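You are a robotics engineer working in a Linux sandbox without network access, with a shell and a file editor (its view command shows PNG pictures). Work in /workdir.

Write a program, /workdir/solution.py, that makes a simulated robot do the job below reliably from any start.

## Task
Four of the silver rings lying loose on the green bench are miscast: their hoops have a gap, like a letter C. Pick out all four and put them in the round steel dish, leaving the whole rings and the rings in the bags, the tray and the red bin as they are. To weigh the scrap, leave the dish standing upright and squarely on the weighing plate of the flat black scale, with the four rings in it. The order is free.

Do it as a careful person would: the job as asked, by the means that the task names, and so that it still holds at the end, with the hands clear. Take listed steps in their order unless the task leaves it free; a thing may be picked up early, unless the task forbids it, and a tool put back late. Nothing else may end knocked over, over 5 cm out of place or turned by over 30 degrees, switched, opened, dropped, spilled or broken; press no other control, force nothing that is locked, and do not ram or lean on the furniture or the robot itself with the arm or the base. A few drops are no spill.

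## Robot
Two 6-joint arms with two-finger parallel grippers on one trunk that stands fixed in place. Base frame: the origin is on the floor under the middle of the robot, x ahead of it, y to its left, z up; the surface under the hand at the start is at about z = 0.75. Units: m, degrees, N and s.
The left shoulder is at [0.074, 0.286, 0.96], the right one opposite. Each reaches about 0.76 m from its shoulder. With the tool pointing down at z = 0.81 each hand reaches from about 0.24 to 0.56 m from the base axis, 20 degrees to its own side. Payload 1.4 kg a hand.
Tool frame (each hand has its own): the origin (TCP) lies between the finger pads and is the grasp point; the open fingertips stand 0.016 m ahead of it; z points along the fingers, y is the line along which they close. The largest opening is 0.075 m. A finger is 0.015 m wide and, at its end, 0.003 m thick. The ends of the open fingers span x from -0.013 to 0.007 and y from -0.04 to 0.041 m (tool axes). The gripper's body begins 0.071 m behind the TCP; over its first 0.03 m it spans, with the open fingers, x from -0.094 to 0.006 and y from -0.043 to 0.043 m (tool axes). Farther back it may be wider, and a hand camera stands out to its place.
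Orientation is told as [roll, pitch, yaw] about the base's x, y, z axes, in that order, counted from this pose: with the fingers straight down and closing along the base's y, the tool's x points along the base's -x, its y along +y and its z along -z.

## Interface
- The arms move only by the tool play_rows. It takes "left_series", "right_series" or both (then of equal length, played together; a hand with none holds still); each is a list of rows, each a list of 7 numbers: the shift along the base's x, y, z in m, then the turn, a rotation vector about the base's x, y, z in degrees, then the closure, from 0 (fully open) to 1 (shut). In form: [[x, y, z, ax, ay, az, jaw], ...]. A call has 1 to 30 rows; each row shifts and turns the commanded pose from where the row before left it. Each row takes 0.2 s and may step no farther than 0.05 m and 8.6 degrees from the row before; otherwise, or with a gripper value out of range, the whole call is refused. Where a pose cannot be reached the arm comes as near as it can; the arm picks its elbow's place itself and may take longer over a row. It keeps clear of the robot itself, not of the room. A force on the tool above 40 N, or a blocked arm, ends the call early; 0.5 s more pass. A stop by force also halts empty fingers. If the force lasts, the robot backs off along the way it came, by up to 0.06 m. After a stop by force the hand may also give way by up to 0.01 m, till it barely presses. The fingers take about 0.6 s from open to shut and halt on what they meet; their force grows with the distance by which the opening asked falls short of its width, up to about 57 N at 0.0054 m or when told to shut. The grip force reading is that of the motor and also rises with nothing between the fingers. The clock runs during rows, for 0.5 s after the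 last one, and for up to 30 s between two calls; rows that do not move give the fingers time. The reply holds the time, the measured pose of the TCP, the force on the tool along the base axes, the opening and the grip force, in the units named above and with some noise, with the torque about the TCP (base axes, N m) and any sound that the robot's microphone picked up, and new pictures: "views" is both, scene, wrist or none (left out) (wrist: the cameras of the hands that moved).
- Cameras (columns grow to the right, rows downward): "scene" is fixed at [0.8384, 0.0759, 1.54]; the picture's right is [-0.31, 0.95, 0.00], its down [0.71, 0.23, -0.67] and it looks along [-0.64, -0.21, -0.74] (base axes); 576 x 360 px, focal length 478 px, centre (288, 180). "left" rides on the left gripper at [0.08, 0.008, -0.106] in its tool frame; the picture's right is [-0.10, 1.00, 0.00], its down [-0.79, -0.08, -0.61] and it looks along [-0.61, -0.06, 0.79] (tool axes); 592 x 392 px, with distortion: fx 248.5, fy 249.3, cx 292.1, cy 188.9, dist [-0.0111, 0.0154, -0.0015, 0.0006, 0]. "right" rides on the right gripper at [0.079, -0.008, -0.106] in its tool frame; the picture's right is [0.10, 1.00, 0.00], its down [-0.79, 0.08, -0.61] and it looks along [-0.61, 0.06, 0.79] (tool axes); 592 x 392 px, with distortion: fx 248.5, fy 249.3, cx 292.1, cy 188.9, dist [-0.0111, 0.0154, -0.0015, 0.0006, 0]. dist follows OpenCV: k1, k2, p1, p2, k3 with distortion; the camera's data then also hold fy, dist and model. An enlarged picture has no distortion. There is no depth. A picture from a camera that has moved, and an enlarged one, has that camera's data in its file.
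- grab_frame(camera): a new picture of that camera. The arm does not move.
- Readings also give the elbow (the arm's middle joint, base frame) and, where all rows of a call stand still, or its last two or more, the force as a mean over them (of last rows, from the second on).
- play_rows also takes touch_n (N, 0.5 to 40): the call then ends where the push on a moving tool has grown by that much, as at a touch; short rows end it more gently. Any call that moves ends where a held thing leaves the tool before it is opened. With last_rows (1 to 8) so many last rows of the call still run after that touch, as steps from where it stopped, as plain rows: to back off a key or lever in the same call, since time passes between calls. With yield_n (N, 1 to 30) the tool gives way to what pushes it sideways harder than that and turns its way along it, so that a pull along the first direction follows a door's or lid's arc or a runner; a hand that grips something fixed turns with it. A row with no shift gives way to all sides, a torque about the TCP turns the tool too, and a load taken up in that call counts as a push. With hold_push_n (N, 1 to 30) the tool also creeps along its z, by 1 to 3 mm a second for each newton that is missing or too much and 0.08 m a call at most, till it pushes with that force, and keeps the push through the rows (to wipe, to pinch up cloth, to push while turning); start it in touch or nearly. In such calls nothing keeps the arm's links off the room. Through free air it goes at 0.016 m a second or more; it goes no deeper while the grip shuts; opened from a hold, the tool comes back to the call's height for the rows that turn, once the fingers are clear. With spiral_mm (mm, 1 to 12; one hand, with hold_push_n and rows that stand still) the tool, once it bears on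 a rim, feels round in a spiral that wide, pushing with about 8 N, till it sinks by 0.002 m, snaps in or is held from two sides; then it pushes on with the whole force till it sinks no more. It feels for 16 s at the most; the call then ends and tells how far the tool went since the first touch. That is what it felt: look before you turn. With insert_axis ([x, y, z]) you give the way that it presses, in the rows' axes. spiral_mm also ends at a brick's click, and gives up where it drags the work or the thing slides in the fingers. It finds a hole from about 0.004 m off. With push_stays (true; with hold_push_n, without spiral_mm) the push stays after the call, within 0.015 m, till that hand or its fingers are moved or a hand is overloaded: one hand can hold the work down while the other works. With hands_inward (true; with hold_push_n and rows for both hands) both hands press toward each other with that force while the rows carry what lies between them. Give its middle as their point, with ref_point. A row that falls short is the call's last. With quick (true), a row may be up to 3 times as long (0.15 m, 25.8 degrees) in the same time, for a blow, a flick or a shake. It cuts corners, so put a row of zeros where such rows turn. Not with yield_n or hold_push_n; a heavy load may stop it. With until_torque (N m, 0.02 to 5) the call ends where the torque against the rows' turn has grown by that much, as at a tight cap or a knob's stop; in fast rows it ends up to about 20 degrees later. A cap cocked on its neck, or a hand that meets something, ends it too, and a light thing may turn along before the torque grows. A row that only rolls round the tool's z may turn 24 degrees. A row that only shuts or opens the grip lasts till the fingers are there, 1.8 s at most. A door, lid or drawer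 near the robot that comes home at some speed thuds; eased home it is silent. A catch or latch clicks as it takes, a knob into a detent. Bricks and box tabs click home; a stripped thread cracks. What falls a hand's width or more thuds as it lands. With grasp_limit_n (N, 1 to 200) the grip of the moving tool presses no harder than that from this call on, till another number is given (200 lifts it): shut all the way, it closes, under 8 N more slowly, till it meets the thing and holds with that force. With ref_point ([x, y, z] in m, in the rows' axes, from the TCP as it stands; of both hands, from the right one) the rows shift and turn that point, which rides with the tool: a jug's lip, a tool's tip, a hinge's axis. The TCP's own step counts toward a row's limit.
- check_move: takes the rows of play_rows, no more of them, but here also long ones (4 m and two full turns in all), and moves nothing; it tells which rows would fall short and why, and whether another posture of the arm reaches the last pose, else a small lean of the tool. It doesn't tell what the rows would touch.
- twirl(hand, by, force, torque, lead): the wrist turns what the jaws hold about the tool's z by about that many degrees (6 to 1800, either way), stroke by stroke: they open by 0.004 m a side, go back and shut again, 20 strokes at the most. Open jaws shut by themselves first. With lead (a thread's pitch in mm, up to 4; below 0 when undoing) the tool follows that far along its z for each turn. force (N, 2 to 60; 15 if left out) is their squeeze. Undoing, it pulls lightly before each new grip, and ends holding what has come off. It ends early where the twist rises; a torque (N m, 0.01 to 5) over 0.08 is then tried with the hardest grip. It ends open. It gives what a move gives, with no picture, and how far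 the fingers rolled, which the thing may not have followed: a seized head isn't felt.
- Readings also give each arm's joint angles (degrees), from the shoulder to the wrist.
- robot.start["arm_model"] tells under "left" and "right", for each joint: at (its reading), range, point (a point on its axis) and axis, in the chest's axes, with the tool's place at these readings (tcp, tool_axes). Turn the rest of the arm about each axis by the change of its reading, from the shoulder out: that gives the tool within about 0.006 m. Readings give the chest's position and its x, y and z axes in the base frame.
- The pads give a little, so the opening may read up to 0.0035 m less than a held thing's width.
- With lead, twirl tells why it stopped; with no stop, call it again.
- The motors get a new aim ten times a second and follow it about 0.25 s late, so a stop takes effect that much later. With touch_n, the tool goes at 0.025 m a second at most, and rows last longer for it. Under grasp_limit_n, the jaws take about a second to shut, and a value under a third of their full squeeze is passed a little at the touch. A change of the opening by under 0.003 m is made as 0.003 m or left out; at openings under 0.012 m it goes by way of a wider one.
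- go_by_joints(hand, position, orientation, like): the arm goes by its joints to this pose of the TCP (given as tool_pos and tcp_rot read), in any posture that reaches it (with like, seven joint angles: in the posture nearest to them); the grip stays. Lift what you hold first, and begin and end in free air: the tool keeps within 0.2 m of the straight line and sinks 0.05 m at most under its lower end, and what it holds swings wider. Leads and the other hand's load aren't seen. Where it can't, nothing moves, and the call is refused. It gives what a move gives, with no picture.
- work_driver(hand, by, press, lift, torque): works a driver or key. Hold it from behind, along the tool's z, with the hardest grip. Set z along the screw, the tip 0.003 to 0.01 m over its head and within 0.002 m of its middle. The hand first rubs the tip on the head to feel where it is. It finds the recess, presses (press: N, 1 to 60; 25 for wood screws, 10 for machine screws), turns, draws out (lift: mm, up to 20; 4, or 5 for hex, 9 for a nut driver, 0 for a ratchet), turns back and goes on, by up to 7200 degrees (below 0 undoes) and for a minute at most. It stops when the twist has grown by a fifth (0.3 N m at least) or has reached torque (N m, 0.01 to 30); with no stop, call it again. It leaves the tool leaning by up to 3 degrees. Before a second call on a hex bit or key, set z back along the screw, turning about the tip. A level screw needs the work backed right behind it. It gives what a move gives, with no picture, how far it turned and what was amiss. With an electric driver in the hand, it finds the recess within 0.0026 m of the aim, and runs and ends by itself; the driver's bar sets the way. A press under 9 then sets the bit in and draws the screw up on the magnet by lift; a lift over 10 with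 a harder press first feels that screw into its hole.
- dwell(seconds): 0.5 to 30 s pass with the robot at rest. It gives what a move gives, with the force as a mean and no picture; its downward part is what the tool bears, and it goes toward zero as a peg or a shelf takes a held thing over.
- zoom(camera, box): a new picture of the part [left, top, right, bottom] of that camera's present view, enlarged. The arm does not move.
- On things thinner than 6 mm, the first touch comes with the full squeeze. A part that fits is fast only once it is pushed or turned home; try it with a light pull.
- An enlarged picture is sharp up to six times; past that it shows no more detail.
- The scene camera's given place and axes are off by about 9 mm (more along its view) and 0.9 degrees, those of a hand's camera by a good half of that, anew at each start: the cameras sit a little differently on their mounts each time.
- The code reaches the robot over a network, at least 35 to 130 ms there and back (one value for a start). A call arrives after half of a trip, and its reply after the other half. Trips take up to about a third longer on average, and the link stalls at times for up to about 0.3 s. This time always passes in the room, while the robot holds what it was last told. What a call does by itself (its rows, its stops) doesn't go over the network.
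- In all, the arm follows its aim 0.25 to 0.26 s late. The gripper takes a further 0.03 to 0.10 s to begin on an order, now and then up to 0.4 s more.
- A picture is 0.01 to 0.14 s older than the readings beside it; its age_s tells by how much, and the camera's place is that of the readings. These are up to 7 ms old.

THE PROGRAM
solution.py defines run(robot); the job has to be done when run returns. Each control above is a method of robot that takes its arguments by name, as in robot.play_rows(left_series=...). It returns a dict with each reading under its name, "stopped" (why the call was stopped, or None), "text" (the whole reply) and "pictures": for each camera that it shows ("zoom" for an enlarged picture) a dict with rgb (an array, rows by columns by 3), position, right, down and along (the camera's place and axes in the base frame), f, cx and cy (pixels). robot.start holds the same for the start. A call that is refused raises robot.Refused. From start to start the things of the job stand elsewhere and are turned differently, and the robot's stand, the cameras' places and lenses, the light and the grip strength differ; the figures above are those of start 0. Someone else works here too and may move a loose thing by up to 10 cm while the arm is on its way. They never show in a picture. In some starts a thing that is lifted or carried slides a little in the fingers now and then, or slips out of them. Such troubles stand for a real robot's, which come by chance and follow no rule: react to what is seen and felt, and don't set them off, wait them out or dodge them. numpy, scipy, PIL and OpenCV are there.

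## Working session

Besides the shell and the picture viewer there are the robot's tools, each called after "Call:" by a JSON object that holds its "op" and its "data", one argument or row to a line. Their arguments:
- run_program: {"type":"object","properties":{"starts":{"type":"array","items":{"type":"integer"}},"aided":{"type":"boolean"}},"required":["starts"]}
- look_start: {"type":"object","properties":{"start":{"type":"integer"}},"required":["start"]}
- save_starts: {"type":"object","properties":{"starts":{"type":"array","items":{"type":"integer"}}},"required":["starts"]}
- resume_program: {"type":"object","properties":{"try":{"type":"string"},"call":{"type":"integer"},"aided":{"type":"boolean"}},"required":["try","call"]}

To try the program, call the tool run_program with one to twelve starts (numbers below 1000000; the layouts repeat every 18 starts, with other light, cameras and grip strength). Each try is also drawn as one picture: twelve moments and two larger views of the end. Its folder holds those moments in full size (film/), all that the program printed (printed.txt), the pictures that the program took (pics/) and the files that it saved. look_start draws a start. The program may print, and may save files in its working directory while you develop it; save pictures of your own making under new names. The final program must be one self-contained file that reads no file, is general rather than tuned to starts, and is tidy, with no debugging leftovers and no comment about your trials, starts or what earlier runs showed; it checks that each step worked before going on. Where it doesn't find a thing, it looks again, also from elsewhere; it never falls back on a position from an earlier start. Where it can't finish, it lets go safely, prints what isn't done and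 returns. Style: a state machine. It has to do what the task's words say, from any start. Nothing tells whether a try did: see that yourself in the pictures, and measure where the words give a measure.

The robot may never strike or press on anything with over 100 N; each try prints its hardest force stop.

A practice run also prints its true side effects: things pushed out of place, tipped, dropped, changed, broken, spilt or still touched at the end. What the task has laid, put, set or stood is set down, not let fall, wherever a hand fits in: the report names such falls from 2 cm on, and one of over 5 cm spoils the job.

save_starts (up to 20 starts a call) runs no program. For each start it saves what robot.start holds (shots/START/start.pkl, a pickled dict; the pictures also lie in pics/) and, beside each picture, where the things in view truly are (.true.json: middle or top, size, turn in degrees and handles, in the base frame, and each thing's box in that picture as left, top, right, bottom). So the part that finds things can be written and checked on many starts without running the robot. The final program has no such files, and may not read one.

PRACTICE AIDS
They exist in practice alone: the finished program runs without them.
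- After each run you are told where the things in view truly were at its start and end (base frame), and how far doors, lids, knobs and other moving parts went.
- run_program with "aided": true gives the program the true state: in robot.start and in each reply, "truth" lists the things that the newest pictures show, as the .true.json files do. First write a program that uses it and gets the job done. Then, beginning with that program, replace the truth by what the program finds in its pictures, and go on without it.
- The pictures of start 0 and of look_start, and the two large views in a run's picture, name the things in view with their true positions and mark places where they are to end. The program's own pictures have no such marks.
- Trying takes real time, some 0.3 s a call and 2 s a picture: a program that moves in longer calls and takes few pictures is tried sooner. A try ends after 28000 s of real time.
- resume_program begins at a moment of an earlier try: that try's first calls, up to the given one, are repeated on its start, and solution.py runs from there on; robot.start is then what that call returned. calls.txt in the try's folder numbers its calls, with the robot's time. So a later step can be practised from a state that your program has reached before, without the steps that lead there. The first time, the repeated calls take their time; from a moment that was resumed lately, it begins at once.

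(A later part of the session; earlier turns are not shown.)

View /workdir/w/scene0.png

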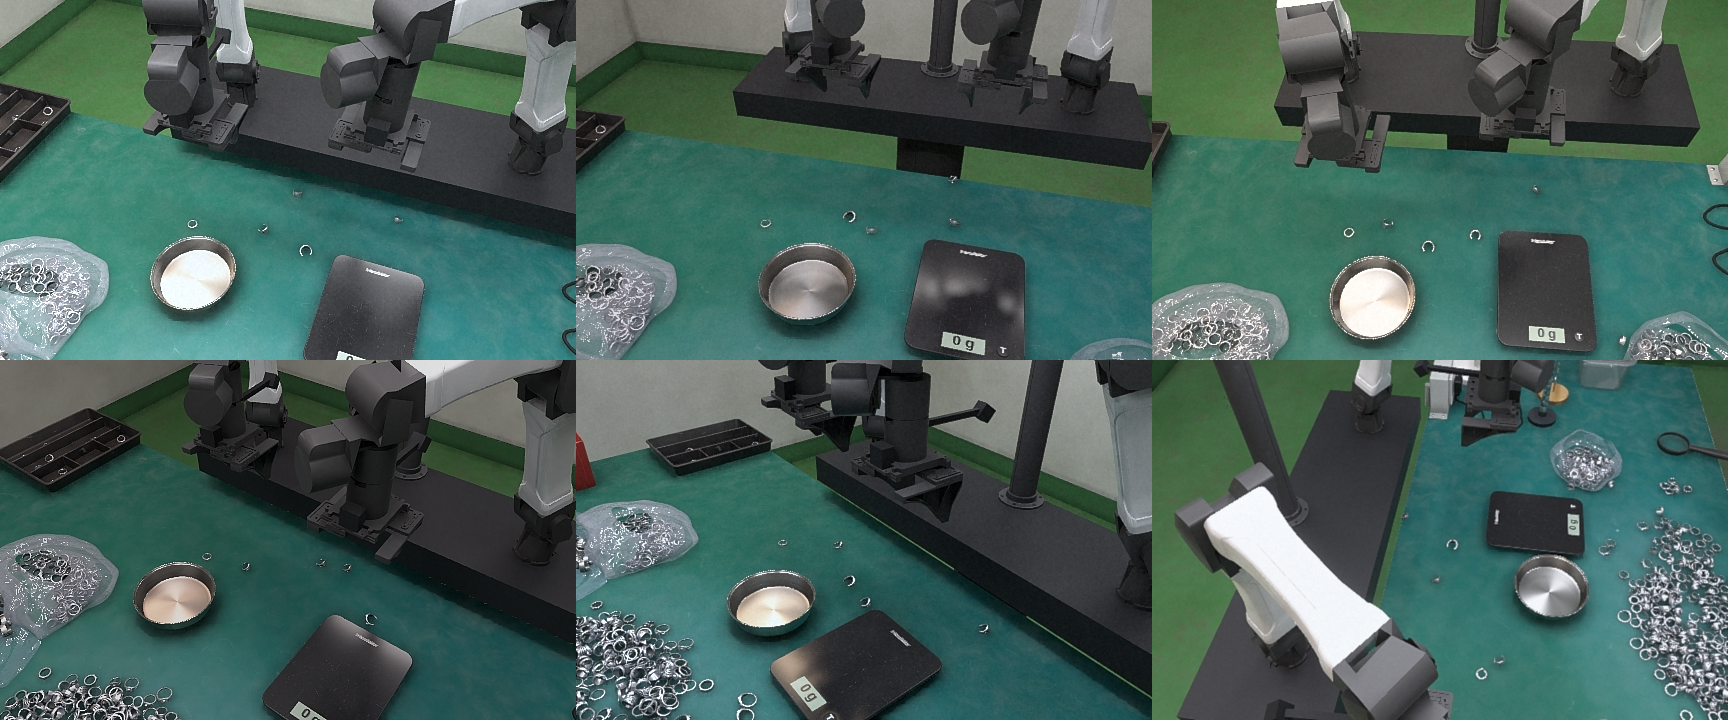

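View /workdir/w/scene1.png

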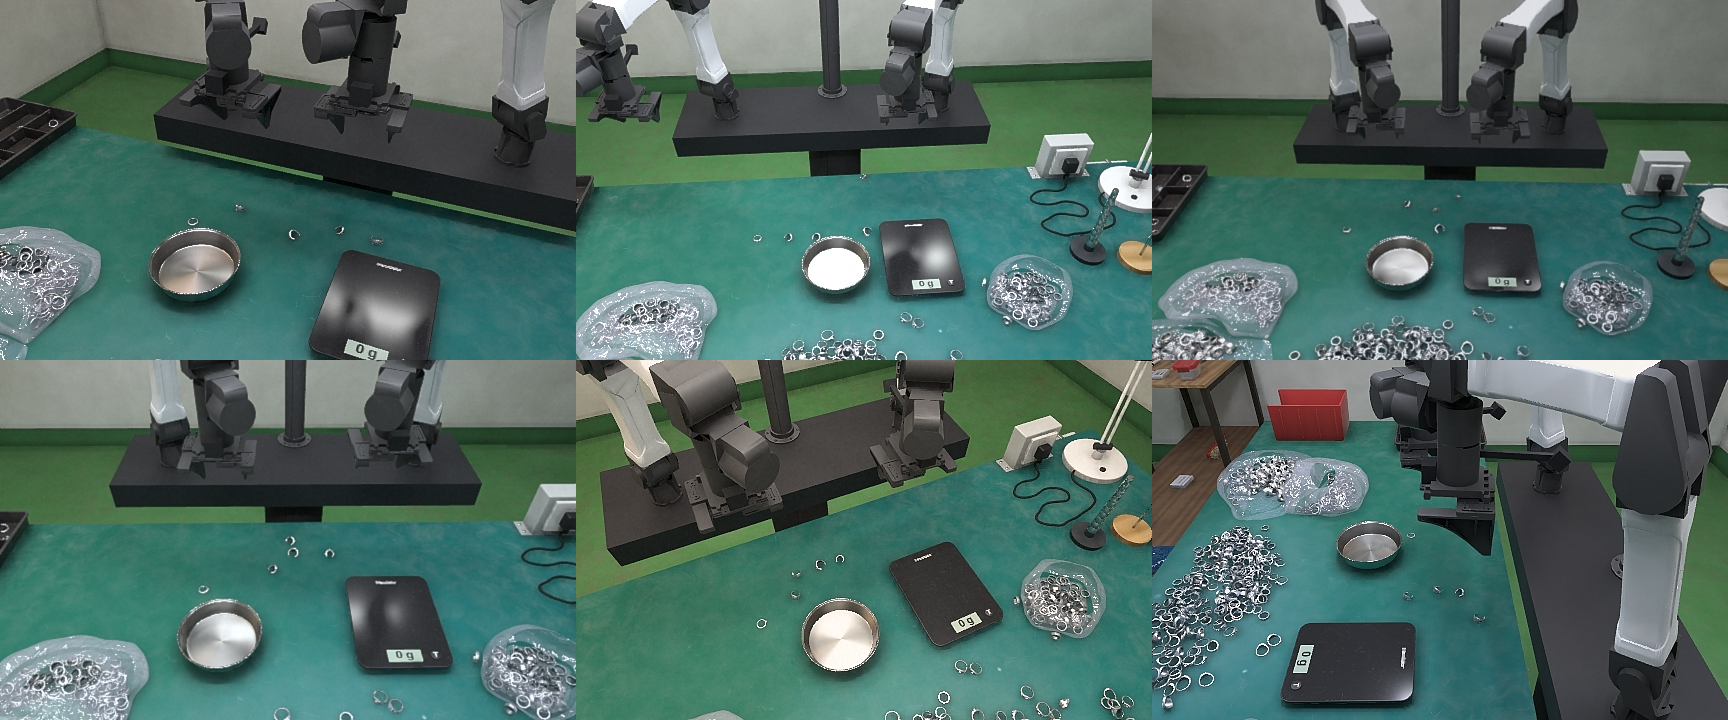

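View /workdir/w/scene2.png

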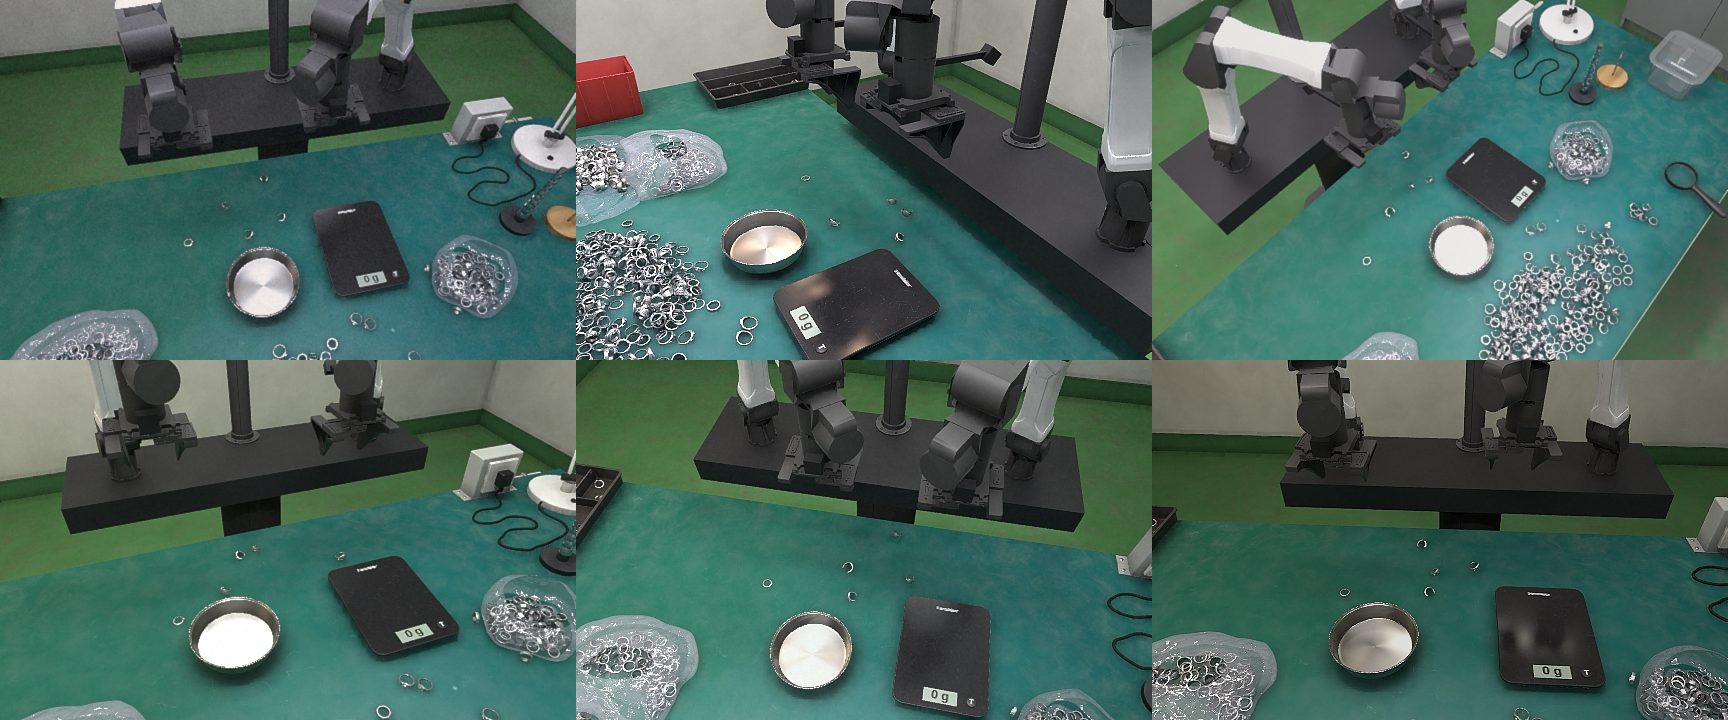

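```bash
cd /workdir; grep -E "^---|miscast|dish|pan'|slim ring', \(0.[34]..?, -0.[12]" w/truths.txt | sed -n 57,200p | cut -c1-150; grep -oE "\('[a-z ]+'" w/truths.txt | sort | uniq -c
```

```text
--- 7 [0.2937, 0.16, 0.9836] [0.2674, -0.4532, 1.0011] [-0.0, -0.0001, 0.9601] [ 1.2634 -0.0124  1.663 ] [-0.7545  0.0562 -0.6539] 494.5
    ('bench scale pan', (0.512, 0.18, 0.768)) [0.146, 0.14] 90.0 None
    ('miscast open ring', (0.235, 0.074, 0.754)) [0.017, 0.018, 0.013] 57.0 15
    ('miscast open ring', (0.44, 0.066, 0.754)) [0.021, 0.023, 0.013] -121.0 12
    ('miscast open ring', (0.446, -0.125, 0.754)) [0.019, 0.02, 0.013] 126.0 14
    ('miscast open ring', (0.45, -0.058, 0.754)) [0.019, 0.02, 0.013] 144.0 14
    ('slim ring', (0.44, -0.199, 0.752)) [0.021, 0.019, 0.004] 90.0 2
    ('steel weighing dish', (0.558, -0.014, 0.771)) [0.15, 0.146, 0.042] -177.0 0
--- 8 [0.3125, 0.115, 0.9841] [0.2967, -0.1515, 0.9835] [0.0, -0.0001, 0.9599] [1.3063 0.0326 1.5859] [-0.8036 -0.0454 -0.5934] 494.5
    ('bench scale pan', (0.462, 0.13, 0.768)) [0.146, 0.14] 90.0 None
    ('miscast open ring', (0.249, 0.03, 0.754)) [0.017, 0.018, 0.013] -45.0 15
    ('miscast open ring', (0.287, -0.107, 0.754)) [0.019, 0.02, 0.013] 111.0 14
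    ('miscast open ring', (0.306, -0.029, 0.754)) [0.019, 0.02, 0.013] 5.0 14
    ('miscast open ring', (0.383, -0.015, 0.754)) [0.021, 0.023, 0.013] -157.0 12
    ('slim ring', (0.39, -0.249, 0.752)) [0.021, 0.019, 0.004] 90.0 2
    ('steel weighing dish', (0.528, -0.098, 0.771)) [0.15, 0.146, 0.042] 23.0 0
--- 9 [0.3031, 0.137, 1.008] [0.2998, -0.1434, 0.9837] [-0.0, -0.0001, 0.9599] [ 1.0168 -0.0453  1.4457] [-0.7494  0.0245 -0.6617] 437.5
    ('bench scale pan', (0.462, 0.18, 0.768)) [0.146, 0.14] 90.0 None
    ('miscast open ring', (0.244, -0.016, 0.754)) [0.019, 0.02, 0.013] 155.0 14
    ('miscast open ring', (0.284, -0.01, 0.754)) [0.021, 0.023, 0.013] 157.0 12
    ('miscast open ring', (0.288, 0.072, 0.754)) [0.017, 0.018, 0.013] 175.0 15
    ('miscast open ring', (0.336, -0.056, 0.754)) [0.019, 0.02, 0.013] 122.0 14
    ('slim ring', (0.39, -0.199, 0.752)) [0.021, 0.019, 0.004] 90.0 2
    ('steel weighing dish', (0.526, -0.148, 0.771)) [0.15, 0.146, 0.042] -133.0 0
--- 10 [0.3036, 0.1423, 0.9836] [0.2886, -0.1657, 1.0063] [0.0001, -0.0, 0.9601] [ 0.8117 -0.1648  1.5199] [-0.5461  0.2449 -0.8011] 406.8
    ('bench scale pan', (0.462, 0.18, 0.768)) [0.146, 0.14] 90.0 None
    ('miscast open ring', (0.304, -0.038, 0.754)) [0.021, 0.023, 0.013] -144.0 12
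    ('miscast open ring', (0.306, -0.094, 0.754)) [0.019, 0.02, 0.013] 9.0 14
    ('miscast open ring', (0.308, 0.009, 0.754)) [0.017, 0.018, 0.013] 148.0 15
    ('miscast open ring', (0.356, -0.115, 0.754)) [0.019, 0.02, 0.013] -44.0 14
    ('slim ring', (0.39, -0.199, 0.752)) [0.021, 0.019, 0.004] 90.0 2
    ('steel weighing dish', (0.492, -0.065, 0.771)) [0.15, 0.146, 0.042] -8.0 0
--- 11 [0.2555, 0.0938, 1.0314] [0.3004, -0.1441, 0.9833] [-0.0, 0.0, 0.96] [0.3367 0.6394 1.428 ] [-0.0118 -0.7821 -0.6231] 448.9
    ('bench scale pan', (0.462, 0.13, 0.768)) [0.146, 0.14] 90.0 None
    ('miscast open ring', (0.246, 0.025, 0.754)) [0.021, 0.023, 0.013] 60.0 12
    ('miscast open ring', (0.28, -0.047, 0.754)) [0.017, 0.018, 0.013] -140.0 15
    ('miscast open ring', (0.326, -0.057, 0.754)) [0.019, 0.02, 0.013] 38.0 14
    ('miscast open ring', (0.39, -0.038, 0.754)) [0.019, 0.02, 0.013] 53.0 14
    ('slim ring', (0.39, -0.249, 0.752)) [0.021, 0.019, 0.004] 90.0 2
    ('steel weighing dish', (0.482, -0.179, 0.771)) [0.15, 0.146, 0.042] -176.0 0
--- 12 [0.2721, 0.0329, 0.9844] [0.291, -0.2658, 0.9829] [-0.0001, -0.0001, 0.9598] [ 0.8574 -0.1581  1.5334] [-0.6021  0.1281 -0.7881] 380.0
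    ('bench scale pan', (0.462, 0.08, 0.768)) [0.146, 0.14] 90.0 None
    ('miscast open ring', (0.239, -0.097, 0.754)) [0.017, 0.018, 0.013] 164.0 15
    ('miscast open ring', (0.307, -0.205, 0.754)) [0.019, 0.02, 0.013] -58.0 14
    ('miscast open ring', (0.367, -0.075, 0.754)) [0.019, 0.02, 0.013] 97.0 14
    ('miscast open ring', (0.398, -0.159, 0.754)) [0.021, 0.023, 0.013] 79.0 12
    ('slim ring', (0.39, -0.299, 0.752)) [0.021, 0.019, 0.004] 90.0 2
    ('steel weighing dish', (0.532, -0.147, 0.771)) [0.15, 0.146, 0.042] 5.0 0
--- 13 [0.2622, 0.0796, 0.9833] [0.3048, -0.1433, 0.9867] [-0.0001, 0.0, 0.9598] [0.6893 0.6011 1.3479] [-0.4268 -0.7174 -0.5507] 494.5
    ('bench scale pan', (0.412, 0.13, 0.768)) [0.146, 0.14] 90.0 None
    ('miscast open ring', (0.221, -0.03, 0.754)) [0.021, 0.023, 0.013] 45.0 12
    ('miscast open ring', (0.225, -0.078, 0.754)) [0.019, 0.02, 0.013] 63.0 14
    ('miscast open ring', (0.277, 0.027, 0.754)) [0.017, 0.018, 0.013] -45.0 15
    ('miscast open ring', (0.359, -0.075, 0.754)) [0.019, 0.02, 0.013] 16.0 14
    ('slim ring', (0.34, -0.249, 0.752)) [0.021, 0.019, 0.004] 90.0 2
    ('steel weighing dish', (0.503, -0.063, 0.771)) [0.15, 0.146, 0.042] -179.0 0
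--- 14 [0.3029, 0.1369, 0.9835] [0.3079, -0.1242, 0.9831] [0.0, -0.0001, 0.9602] [ 0.8613 -0.4649  1.8644] [-0.3486  0.3923 -0.8512] 494.5
    ('bench scale pan', (0.512, 0.13, 0.768)) [0.146, 0.14] 90.0 None
    ('miscast open ring', (0.301, 0.032, 0.754)) [0.019, 0.02, 0.013] 57.0 14
    ('miscast open ring', (0.377, -0.027, 0.754)) [0.017, 0.018, 0.013] -13.0 15
    ('miscast open ring', (0.389, -0.12, 0.754)) [0.021, 0.023, 0.013] 179.0 12
    ('miscast open ring', (0.401, 0.017, 0.754)) [0.019, 0.02, 0.013] 6.0 14
    ('slim ring', (0.44, -0.249, 0.752)) [0.021, 0.019, 0.004] 90.0 2
    ('steel weighing dish', (0.592, -0.081, 0.771)) [0.15, 0.146, 0.042] 3.0 0
--- 15 [0.3125, 0.1166, 0.9837] [0.3203, -0.2299, 1.0245] [-0.0001, -0.0002, 0.9602] [ 0.9939 -0.2391  1.3627] [-0.7391  0.255  -0.6235] 437.0
    ('bench scale pan', (0.512, 0.13, 0.768)) [0.146, 0.14] 90.0 None
    ('miscast open ring', (0.288, -0.062, 0.754)) [0.017, 0.018, 0.013] -64.0 15
    ('miscast open ring', (0.301, -0.1, 0.754)) [0.019, 0.02, 0.013] -137.0 14
    ('miscast open ring', (0.373, 0.103, 0.754)) [0.021, 0.023, 0.013] 28.0 12
    ('miscast open ring', (0.394, -0.152, 0.754)) [0.019, 0.02, 0.013] -34.0 14
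    ('slim ring', (0.44, -0.249, 0.752)) [0.021, 0.019, 0.004] 90.0 2
    ('steel weighing dish', (0.528, -0.163, 0.771)) [0.15, 0.146, 0.042] -88.0 0
--- 16 [0.2957, 0.1514, 1.0051] [0.2626, -0.0778, 0.9834] [-0.0, 0.0001, 0.96] [0.842  0.1003 1.5858] [-0.5766 -0.1185 -0.8084] 452.9
    ('bench scale pan', (0.462, 0.18, 0.768)) [0.146, 0.14] 90.0 None
    ('miscast open ring', (0.208, 0.051, 0.754)) [0.019, 0.02, 0.013] -16.0 14
    ('miscast open ring', (0.319, -0.039, 0.754)) [0.021, 0.023, 0.013] 145.0 12
    ('miscast open ring', (0.325, 0.096, 0.754)) [0.017, 0.018, 0.013] -4.0 15
    ('miscast open ring', (0.389, -0.016, 0.754)) [0.019, 0.02, 0.013] -98.0 14
    ('slim ring', (0.39, -0.199, 0.752)) [0.021, 0.019, 0.004] 90.0 2
    ('steel weighing dish', (0.53, -0.063, 0.771)) [0.15, 0.146, 0.042] 155.0 0
--- 17 [0.2628, 0.0693, 0.9837] [0.3164, -0.2354, 0.9837] [-0.0, -0.0001, 0.9602] [ 1.0287 -0.0335  1.4087] [-0.7813 -0.0394 -0.6229] 458.3
    ('bench scale pan', (0.462, 0.13, 0.768)) [0.146, 0.14] 90.0 None
    ('miscast open ring', (0.235, -0.11, 0.754)) [0.019, 0.02, 0.013] 169.0 14
    ('miscast open ring', (0.301, 0.007, 0.754)) [0.021, 0.023, 0.013] 77.0 12
    ('miscast open ring', (0.323, -0.075, 0.754)) [0.017, 0.018, 0.013] 65.0 15
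    ('miscast open ring', (0.383, -0.083, 0.754)) [0.019, 0.02, 0.013] -156.0 14
    ('slim ring', (0.39, -0.249, 0.752)) [0.021, 0.019, 0.004] 90.0 2
    ('steel weighing dish', (0.526, -0.166, 0.771)) [0.15, 0.146, 0.042] 58.0 0
     18 ('bench scale pan'
     17 ('bench scale tare button'
     18 ('bench scale'
      5 ('domed ring'
     69 ('faceted band ring'
     72 ('miscast open ring'
      1 ('ribbed ring'
     33 ('slim ring'
     36 ('small signet ring'
      1 ('sorting tray'
     18 ('steel weighing dish'
```

```bash
cd /workdir; cat > solution.py <<'EOF'
import numpy as np, pickle
def proj(p, X):
    d=np.array(X)-p['position']
    z=d@p['along']
    return p['cx']+p['f']*(d@p['right'])/z, p['cy']+p['f']*(d@p['down'])/z
def run(robot):
    s=robot.start
    print([k for k in s])
    print(s['truth'] if isinstance(s['truth'],list) else type(s['truth']))
    T=s['truth']
    if isinstance(T,dict): T=T.get('things',T)
    sc=s['pictures']['scene']
    for t in T:
        if t['name'].startswith('miscast') or 'dish' in t['name'] or t['name']=='bench scale':
            u,v=proj(sc,t['centre'])
            w=48 if 'ring' in t['name'] else (80 if 'dish' in t['name'] else 110)
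            box=[max(0,u-w),max(0,v-w*0.625),min(576,u+w),min(360,v+w*0.625)]
            r=robot.zoom(camera='scene',box=[int(b) for b in box])
            print(t['name'],box,r['text'],{k:(v if k!='rgb' else v.shape) for k,v in r['pictures']['zoom'].items()})
    r=robot.zoom(camera='right',box=[0,0,592,392])
    print({k:(v if k!='rgb' else v.shape) for k,v in r['pictures']['zoom'].items()})
    r=robot.play_rows(right_series=[[0,0.015,-0.03,0,0,0,0]]*5,views='both')
    print(r['text'])
    r=robot.play_rows(right_series=[[0,0.0,0,0,0,0,0.5]]*3,views='wrist')
    print(r['text'])
    r=robot.play_rows(right_series=[[0,0.0,0,0,0,0,1]]*3,views='wrist')
    print(r['text'])
    r=robot.zoom(camera='right',box=[200,100,400,232])
    r=robot.play_rows(right_series=[[0,0.0,-0.02,0,0,0,0.5]]*3,views='both')
    print(r['text'])
    r=robot.zoom(camera='right',box=[200,100,400,232])
    r=robot.check_move(right_series=[[0.3,0.0,0,0,0,0,0.5],[-0.45,0.0,0,0,0,0,0.5]])
    print(r)
EOF
```

```text
(no output)
```

Call:
{"op": "run_program", "data": {
  "starts": [0],
  "aided": true
}}

```text
start 0: the program ran to its end; ended at 7 s after 14 calls; force stops 0; side effects: none; picture: runs/002_start0/film.png
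truly, at the start (base frame, m): miscast open ring middle [0.192, -0.124, 0.754], turned 10.0 degrees; steel weighing dish middle [0.458, -0.232, 0.771], turned -57.0 degrees; miscast open ring middle [0.306, -0.158, 0.754], turned 73.0 degrees; miscast open ring middle [0.328, -0.062, 0.754], turned -152.0 degrees; miscast open ring middle [0.194, 0.093, 0.754], turned -27.0 degrees; bench scale pan top [0.412, 0.08, 0.768], turned 90.0 degrees; slim ring middle [0.34, -0.299, 0.752], turned 90.0 degrees; bench scale middle [0.43, 0.08, 0.759], turned 90.0 degrees; bench scale tare button middle [0.516, 0.135, 0.769], slid to -0.0 (shut 0.0, open 0.002); small signet ring middle [0.518, -0.433, 0.755], turned -38.0 degrees; slim ring middle [0.536, -0.419, 0.756], turned -109.0 degrees; small signet ring middle [0.548, -0.415, 0.753], turned 124.0 degrees; small signet ring middle [0.547, -0.423, 0.762], turned -27.0 degrees; slim ring middle [0.506, -0.461, 0.752], turned 112.0 degrees; domed ring middle [0.573, -0.401, 0.758], turned 106.0 degrees; faceted band ring middle [0.514, 0.211, 0.759], turned -20.0 degrees
truly, at the end (base frame, m): miscast open ring middle [0.192, -0.124, 0.754], turned 10.0 degrees; steel weighing dish middle [0.458, -0.232, 0.771], turned -57.0 degrees; miscast open ring middle [0.306, -0.158, 0.754], turned 73.0 degrees; miscast open ring middle [0.328, -0.062, 0.754], turned -152.0 degrees; miscast open ring middle [0.194, 0.093, 0.754], turned -27.0 degrees; bench scale pan top [0.412, 0.08, 0.768], turned 90.0 degrees; slim ring middle [0.34, -0.299, 0.752], turned 90.0 degrees; bench scale middle [0.43, 0.08, 0.759], turned 90.0 degrees; small signet ring middle [0.616, -0.137, 0.753], turned 46.0 degrees; small signet ring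 middle [0.637, -0.149, 0.753], turned 21.0 degrees; faceted band ring middle [0.638, -0.099, 0.755], turned 141.0 degrees; small signet ring middle [0.586, 0.026, 0.753], turned -45.0 degrees; domed ring middle [0.641, -0.117, 0.755], turned 47.0 degrees; faceted band ring middle [0.622, -0.035, 0.753], turned -10.0 degrees; slim ring middle [0.638, -0.079, 0.757], turned -55.0 degrees; slim ring middle [0.652, -0.131, 0.752], turned -80.0 degrees
truly, parts that move: bench scale tare button slides from 0 (shut) to 2 (open) mm: -0 at the start, -0 to -0 on the way, -0 at the end
d fall short': "row 1, 2 (row 1: the arm can't take that pose from this posture; short by 0.094 m and 0.0 degrees; no clear posture reaches the last pose from here)", 'truth': [{'name': 'miscast open ring', 'centre': [0.192, -0.124, 0.754], 'size': [0.019, 0.02, 0.013], 'yaw': 10.0, 'tilt': 14, 'foot_top_z': [0.746, 0.763]}, {'name': 'steel weighing dish', 'centre': [0.458, -0.232, 0.771], 'size': [0.15, 0.146, 0.042], 'yaw': -57.0, 'tilt': 0, 'foot_top_z': [0.75, 0.792]}, {'name': 'miscast open ring', 'centre': [0.306, -0.158, 0.754], 'size': [0.019, 0.02, 0.013], 'yaw': 73.0, 'tilt': 14, 'foot_top_z': [0.746, 0.763]}, {'name': 'miscast open ring', 'centre': [0.328, -0.062, 0.754], 'size': [0.021, 0.023, 0.013], 'yaw': -152.0, 'tilt': 12, 'foot_top_z': [0.746, 0.763]}, {'name': 'miscast open ring', 'centre': [0.194, 0.093, 0.754], 'size': [0.017, 0.018, 0.013], 'yaw': -27.0, 'tilt': 15, 'foot_top_z': [0.746, 0.763]}, {'name': 'bench scale pan', 'top': [0.412, 0.08, 0.768], 'size': [0.146, 0.14], 'yaw': 90.0}, {'name': 'slim ring', 'centre': [0.34, -0.299, 0.752], 'size': [0.021, 0.019, 0.004], 'yaw': 90.0, 'tilt': 2, 'foot_top_z': [0.749, 0.754]}, {'name': 'bench scale', 'centre': [0.43, 0.08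, 0.759], 'size': [0.17, 0.22, 0.018], 'yaw': 90.0, 'tilt': 0, 'foot_top_z': [0.75, 0.768]}, {'name': 'small signet ring', 'centre': [0.616, -0.137, 0.753], 'size': [0.028, 0.025, 0.01], 'yaw': 46.0, 'tilt': 7, 'foot_top_z': [0.746, 0.76]}, {'name': 'small signet ring', 'centre': [0.637, -0.149, 0.753], 'size': [0.023, 0.02, 0.01], 'yaw': 21.0, 'tilt': 171, 'foot_top_z': [0.746, 0.76]}, {'name': 'faceted band ring', 'centre': [0.638, -0.099, 0.755], 'size': [0.019, 0.018, 0.006], 'yaw': 141.0, 'tilt': 14, 'foot_top_z': [0.749, 0.761]}, {'name': 'small signet ring', 'centre': [0.586, 0.026, 0.753], 'size': [0.027, 0.024, 0.01], 'yaw': -45.0, 'tilt': 8, 'foot_top_z': [0.746, 0.76]}, {'name': 'domed ring', 'centre': [0.641, -0.117, 0.755], 'size': [0.02, 0.019, 0.013], 'yaw': 47.0, 'tilt': 170, 'foot_top_z': [0.746, 0.764]}, {'name': 'faceted band ring', 'centre': [0.622, -0.035, 0.753], 'size': [0.021, 0.02, 0.006], 'yaw': -10.0, 'tilt': 1, 'foot_top_z': [0.75, 0.756]}, {'name': 'slim ring', 'centre': [0.638, -0.079, 0.757], 'size': [0.022, 0.02, 0.004], 'yaw': -55.0, 'tilt': 36, 'foot_top_z': [0.747, 0.767]}, {'name': 'slim ring', 'centre': [0.652, -0.131, 0.752], 'size': [0.025, 0.023, 0.004], 'yaw': -80.0, 'tilt': 178, 'foot_top_z': [0.749, 0.754]}], 'pictures': {}}
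```

```bash
cd /workdir; ls runs/002_start0 runs/002_start0/*/; cat runs/002_start0/calls.txt | cut -c1-200; grep -v "truth\|miscast open ring'" runs/002_start0/printed.txt | cut -c1-400 | head -120
```

```text
runs/002_start0:
calls.txt
film
film.png
pics
printed.txt
solution.py

runs/002_start0/film/:
00_0s.png
01_0s.png
02_2s.png
03_2s.png
04_2s.png
05_2s.png
06_7s.png
07_7s.png
08_7s.png
09_7s.png
10_7s.png
11_7s.png

runs/002_start0/pics/:
000_left.json
000_left.png
000_right.json
000_right.png
000_scene.json
000_scene.png
001_zoom.json
001_zoom.png
002_zoom.json
002_zoom.png
003_zoom.json
003_zoom.png
004_zoom.json
004_zoom.png
005_zoom.json
005_zoom.png
006_zoom.json
006_zoom.png
007_zoom.json
007_zoom.png
008_right.json
008_right.png
008_scene.json
008_scene.png
009_right.json
009_right.png
010_right.json
010_right.png
011_zoom.json
011_zoom.png
012_right.json
012_right.png
012_scene.json
012_scene.png
013_zoom.json
013_zoom.png
1 0.1 s zoom
2 0.2 s zoom
3 0.2 s zoom
4 0.5 s zoom
5 0.6 s zoom
6 0.7 s zoom
7 0.7 s zoom
8 2.3 s play_rows
9 3.9 s play_rows
10 5.3 s play_rows
11 5.5 s zoom
12 6.7 s play_rows
13 6.7 s zoom
14 6.8 s check_move
miscast open ring [np.float64(245.93887726023866), np.float64(160.9134773719047), np.float64(341.93887726023866), np.float64(220.9134773719047)] 6.00 times; it has an f, cx and cy of its own {'position': array([0.8384, 0.0759, 1.54  ]), 'right': array([-0.3136,  0.9496,  0.    ]), 'down': array([ 0.7054,  0.233 , -0.6695]), 'along': array([-0.6357, -0.2099, -0.7428]), 'f': 2867.1, 'cx': 258.0, 'cy
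steel weighing dish [np.float64(113.77048256487075), np.float64(225.14533076178816), np.float64(273.77048256487075), np.float64(325.14533076178816)] 3.60 times; it has an f, cx and cy of its own {'position': array([0.8384, 0.0759, 1.54  ]), 'right': array([-0.3136,  0.9496,  0.    ]), 'down': array([ 0.7054,  0.233 , -0.6695]), 'along': array([-0.6357, -0.2099, -0.7428]), 'f': 1720.3, 'cx': 630.0,
miscast open ring [np.float64(212.87264673302064), np.float64(197.30535493674284), np.float64(308.87264673302064), np.float64(257.30535493674284)] 6.00 times; it has an f, cx and cy of its own {'position': array([0.8384, 0.0759, 1.54  ]), 'right': array([-0.3136,  0.9496,  0.    ]), 'down': array([ 0.7054,  0.233 , -0.6695]), 'along': array([-0.6357, -0.2099, -0.7428]), 'f': 2867.1, 'cx': 456.0, '
miscast open ring [np.float64(254.8408244317249), np.float64(218.34261947239133), np.float64(350.8408244317249), np.float64(278.34261947239133)] 6.00 times; it has an f, cx and cy of its own {'position': array([0.8384, 0.0759, 1.54  ]), 'right': array([-0.3136,  0.9496,  0.    ]), 'down': array([ 0.7054,  0.233 , -0.6695]), 'along': array([-0.6357, -0.2099, -0.7428]), 'f': 2867.1, 'cx': 204.0, 'cy
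miscast open ring [np.float64(345.37893821818295), np.float64(186.51523419431112), np.float64(441.37893821818295), np.float64(246.51523419431112)] 6.00 times; it has an f, cx and cy of its own {'position': array([0.8384, 0.0759, 1.54  ]), 'right': array([-0.3136,  0.9496,  0.    ]), 'down': array([ 0.7054,  0.233 , -0.6695]), 'along': array([-0.6357, -0.2099, -0.7428]), 'f': 2867.1, 'cx': -342.0, 
bench scale [np.float64(253.1641015766515), np.float64(245.52458599534054), np.float64(473.1641015766515), 360] 2.62 times; it has an f, cx and cy of its own {'position': array([0.8384, 0.0759, 1.54  ]), 'right': array([-0.3136,  0.9496,  0.    ]), 'down': array([ 0.7054,  0.233 , -0.6695]), 'along': array([-0.6357, -0.2099, -0.7428]), 'f': 1251.1, 'cx': 91.6, 'cy': -111.3, 'age_s': 0.095, 'rgb': 
{'position': array([ 0.2382, -0.2409,  1.1152]), 'right': array([-0.0974,  0.9952,  0.0065]), 'down': array([0.7886, 0.0732, 0.6105]), 'along': array([ 0.6071,  0.0647, -0.792 ]), 'f': 249.3, 'cx': 292.9, 'cy': 188.4, 'age_s': 0.026, 'rgb': (393, 592, 3)}
clock: 2.3
left_tool_pos: [0.2692, 0.0419, 1.0068]
left_tcp_rot: [0.6, 0.0, -0.2]
left_ft_force: [0.4, -0.2, -0.1]
left_torque: [-0.03, -0.03, 0.04]
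left_width: 0.0749
left_grip_force: 0.0
left_joint angles: [45.7, 20.9, 0.0, 73.6, 85.8, 90.4, 45.6]
left_elbow: [0.14, 0.218, 1.2071]
right_tool_pos: [0.3215, -0.1564, 0.8633]
right_tcp_rot: [0.8, -0.5, 0.2]
right_ft_force: [0.4, -0.6, 1.9]
right_torque: [-0.03, 0.05, 0.08]
right_width: 0.0749
right_grip_force: 0.1
right_joint angles: [24.9, 18.9, 0.0, 109.7, 50.6, 89.5, 24.8]
right_elbow: [0.1561, -0.2561, 1.21]
right joints allow a turn about the tool's z of: [90.0, -150.0]
chest position: [-0.0001, 0.0001, 0.9598]
chest axes: [[1.0, 0.0, 0.0], [0.0, 1.0, 0.0], [0.0, 0.0, 1.0]]
clock: 3.9
left_tool_pos: [0.2692, 0.0419, 1.0068]
left_tcp_rot: [0.6, 0.0, -0.2]
left_ft_force: [0.2, 0.2, -0.5]
left_mean force: [-0.07, 0.09, -0.24]
left_torque: [0.0, -0.02, -0.02]
left_width: 0.0749
left_grip_force: 0.0
left_joint angles: [45.7, 20.9, 0.0, 73.6, 85.8, 90.4, 45.6]
left_elbow: [0.14, 0.218, 1.2071]
right_tool_pos: [0.3203, -0.1571, 0.8616]
right_tcp_rot: [0.8, -0.4, 0.2]
right_ft_force: [-0.2, 0.4, 0.5]
right_mean force: [1.0, 0.25, 1.21]
right_torque: [-0.01, 0.03, -0.02]
right_width: 0.0379
right_grip_force: 0.0
right_joint angles: [24.9, 18.8, 0.0, 110.1, 50.4, 89.5, 24.7]
right_elbow: [0.1549, -0.256, 1.21]
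right joints allow a turn about the tool's z of: [90.0, -150.0]
chest position: [-0.0001, 0.0001, 0.9598]
chest axes: [[1.0, 0.0, 0.0], [0.0, 1.0, 0.0], [0.0, 0.0, 1.0]]
clock: 5.3
left_tool_pos: [0.2692, 0.0419, 1.0068]
left_tcp_rot: [0.6, 0.0, -0.2]
left_ft_force: [-0.9, -1.1, -1.0]
left_mean force: [-0.07, 0.24, -0.18]
left_torque: [-0.03, 0.03, 0.02]
left_width: 0.0749
left_grip_force: 0.0
left_joint angles: [45.7, 20.9, 0.0, 73.6, 85.8, 90.4, 45.6]
left_elbow: [0.14, 0.218, 1.2071]
right_tool_pos: [0.3201, -0.157, 0.8615]
right_tcp_rot: [0.8, -0.3, 0.2]
right_ft_force: [0.0, -0.6, 1.5]
right_mean force: [0.34, -0.6, 1.47]
right_torque: [-0.05, 0.02, 0.01]
right_width: 0.0
right_grip_force: 43.8
right_joint angles: [24.9, 18.9, 0.0, 110.1, 50.4, 89.5, 24.7]
right_elbow: [0.1561, -0.2559, 1.2101]
right joints allow a turn about the tool's z of: [90.0, -150.0]
chest position: [-0.0001, 0.0001, 0.9598]
chest axes: [[1.0, 0.0, 0.0], [0.0, 1.0, 0.0], [0.0, 0.0, 1.0]]
clock: 6.7
left_tool_pos: [0.2692, 0.0419, 1.0068]
left_tcp_rot: [0.6, 0.0, -0.2]
left_ft_force: [0.6, 0.7, -0.1]
left_torque: [0.0, 0.0, 0.0]
left_width: 0.0749
left_grip_force: 0.1
left_joint angles: [45.7, 20.9, 0.0, 73.6, 85.8, 90.4, 45.6]
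left_elbow: [0.14, 0.218, 1.2071]
right_tool_pos: [0.3212, -0.1563, 0.8026]
right_tcp_rot: [0.8, -0.4, 0.2]
right_ft_force: [1.1, -0.1, 1.5]
right_torque: [-0.04, 0.05, 0.01]
right_width: 0.0379
right_grip_force: 0.1
right_joint angles: [25.0, 25.8, 0.0, 115.7, 37.8, 89.5, 24.8]
right_elbow: [0.182, -0.243, 1.1981]
right joints allow a turn about the tool's z of: [90.0, -150.0]
chest position: [-0.0001, 0.0001, 0.9598]
chest axes: [[1.0, 0.0, 0.0], [0.0, 1.0, 0.0], [0.0, 0.0, 1.0]]
```

```bash
cd /workdir; cat > w/mont.py <<'EOF'
import sys
from PIL import Image, ImageDraw
def mont(files,out,cols=3,scale=1.0):
    ims=[Image.open(f).convert('RGB') for f in files]
    w=max(i.width for i in ims);h=max(i.height for i in ims)
    rows=(len(ims)+cols-1)//cols
    M=Image.new('RGB',(w*cols,h*rows))
    for k,i in enumerate(ims):
        ImageDraw.Draw(i).text((3,3),files[k].split('/')[-1],fill=(255,255,0))
        M.paste(i,((k%cols)*w,(k//cols)*h))
    if scale!=1: M=M.resize((int(M.width*scale),int(M.height*scale)),Image.LANCZOS)
    M.save(out)
if __name__=='__main__':
    mont(sys.argv[4:],sys.argv[1],int(sys.argv[2]),float(sys.argv[3]))
EOF
P=runs/002_start0/pics; python3 w/mont.py w/a.png 3 1 $P/00[1-6]_zoom.png;  python3 w/mont.py w/b.png 3 1 $P/008_right.png $P/009_right.png $P/010_right.png $P/011_zoom.png $P/012_right.png $P/012_scene.png
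```

```text
(no output)
```

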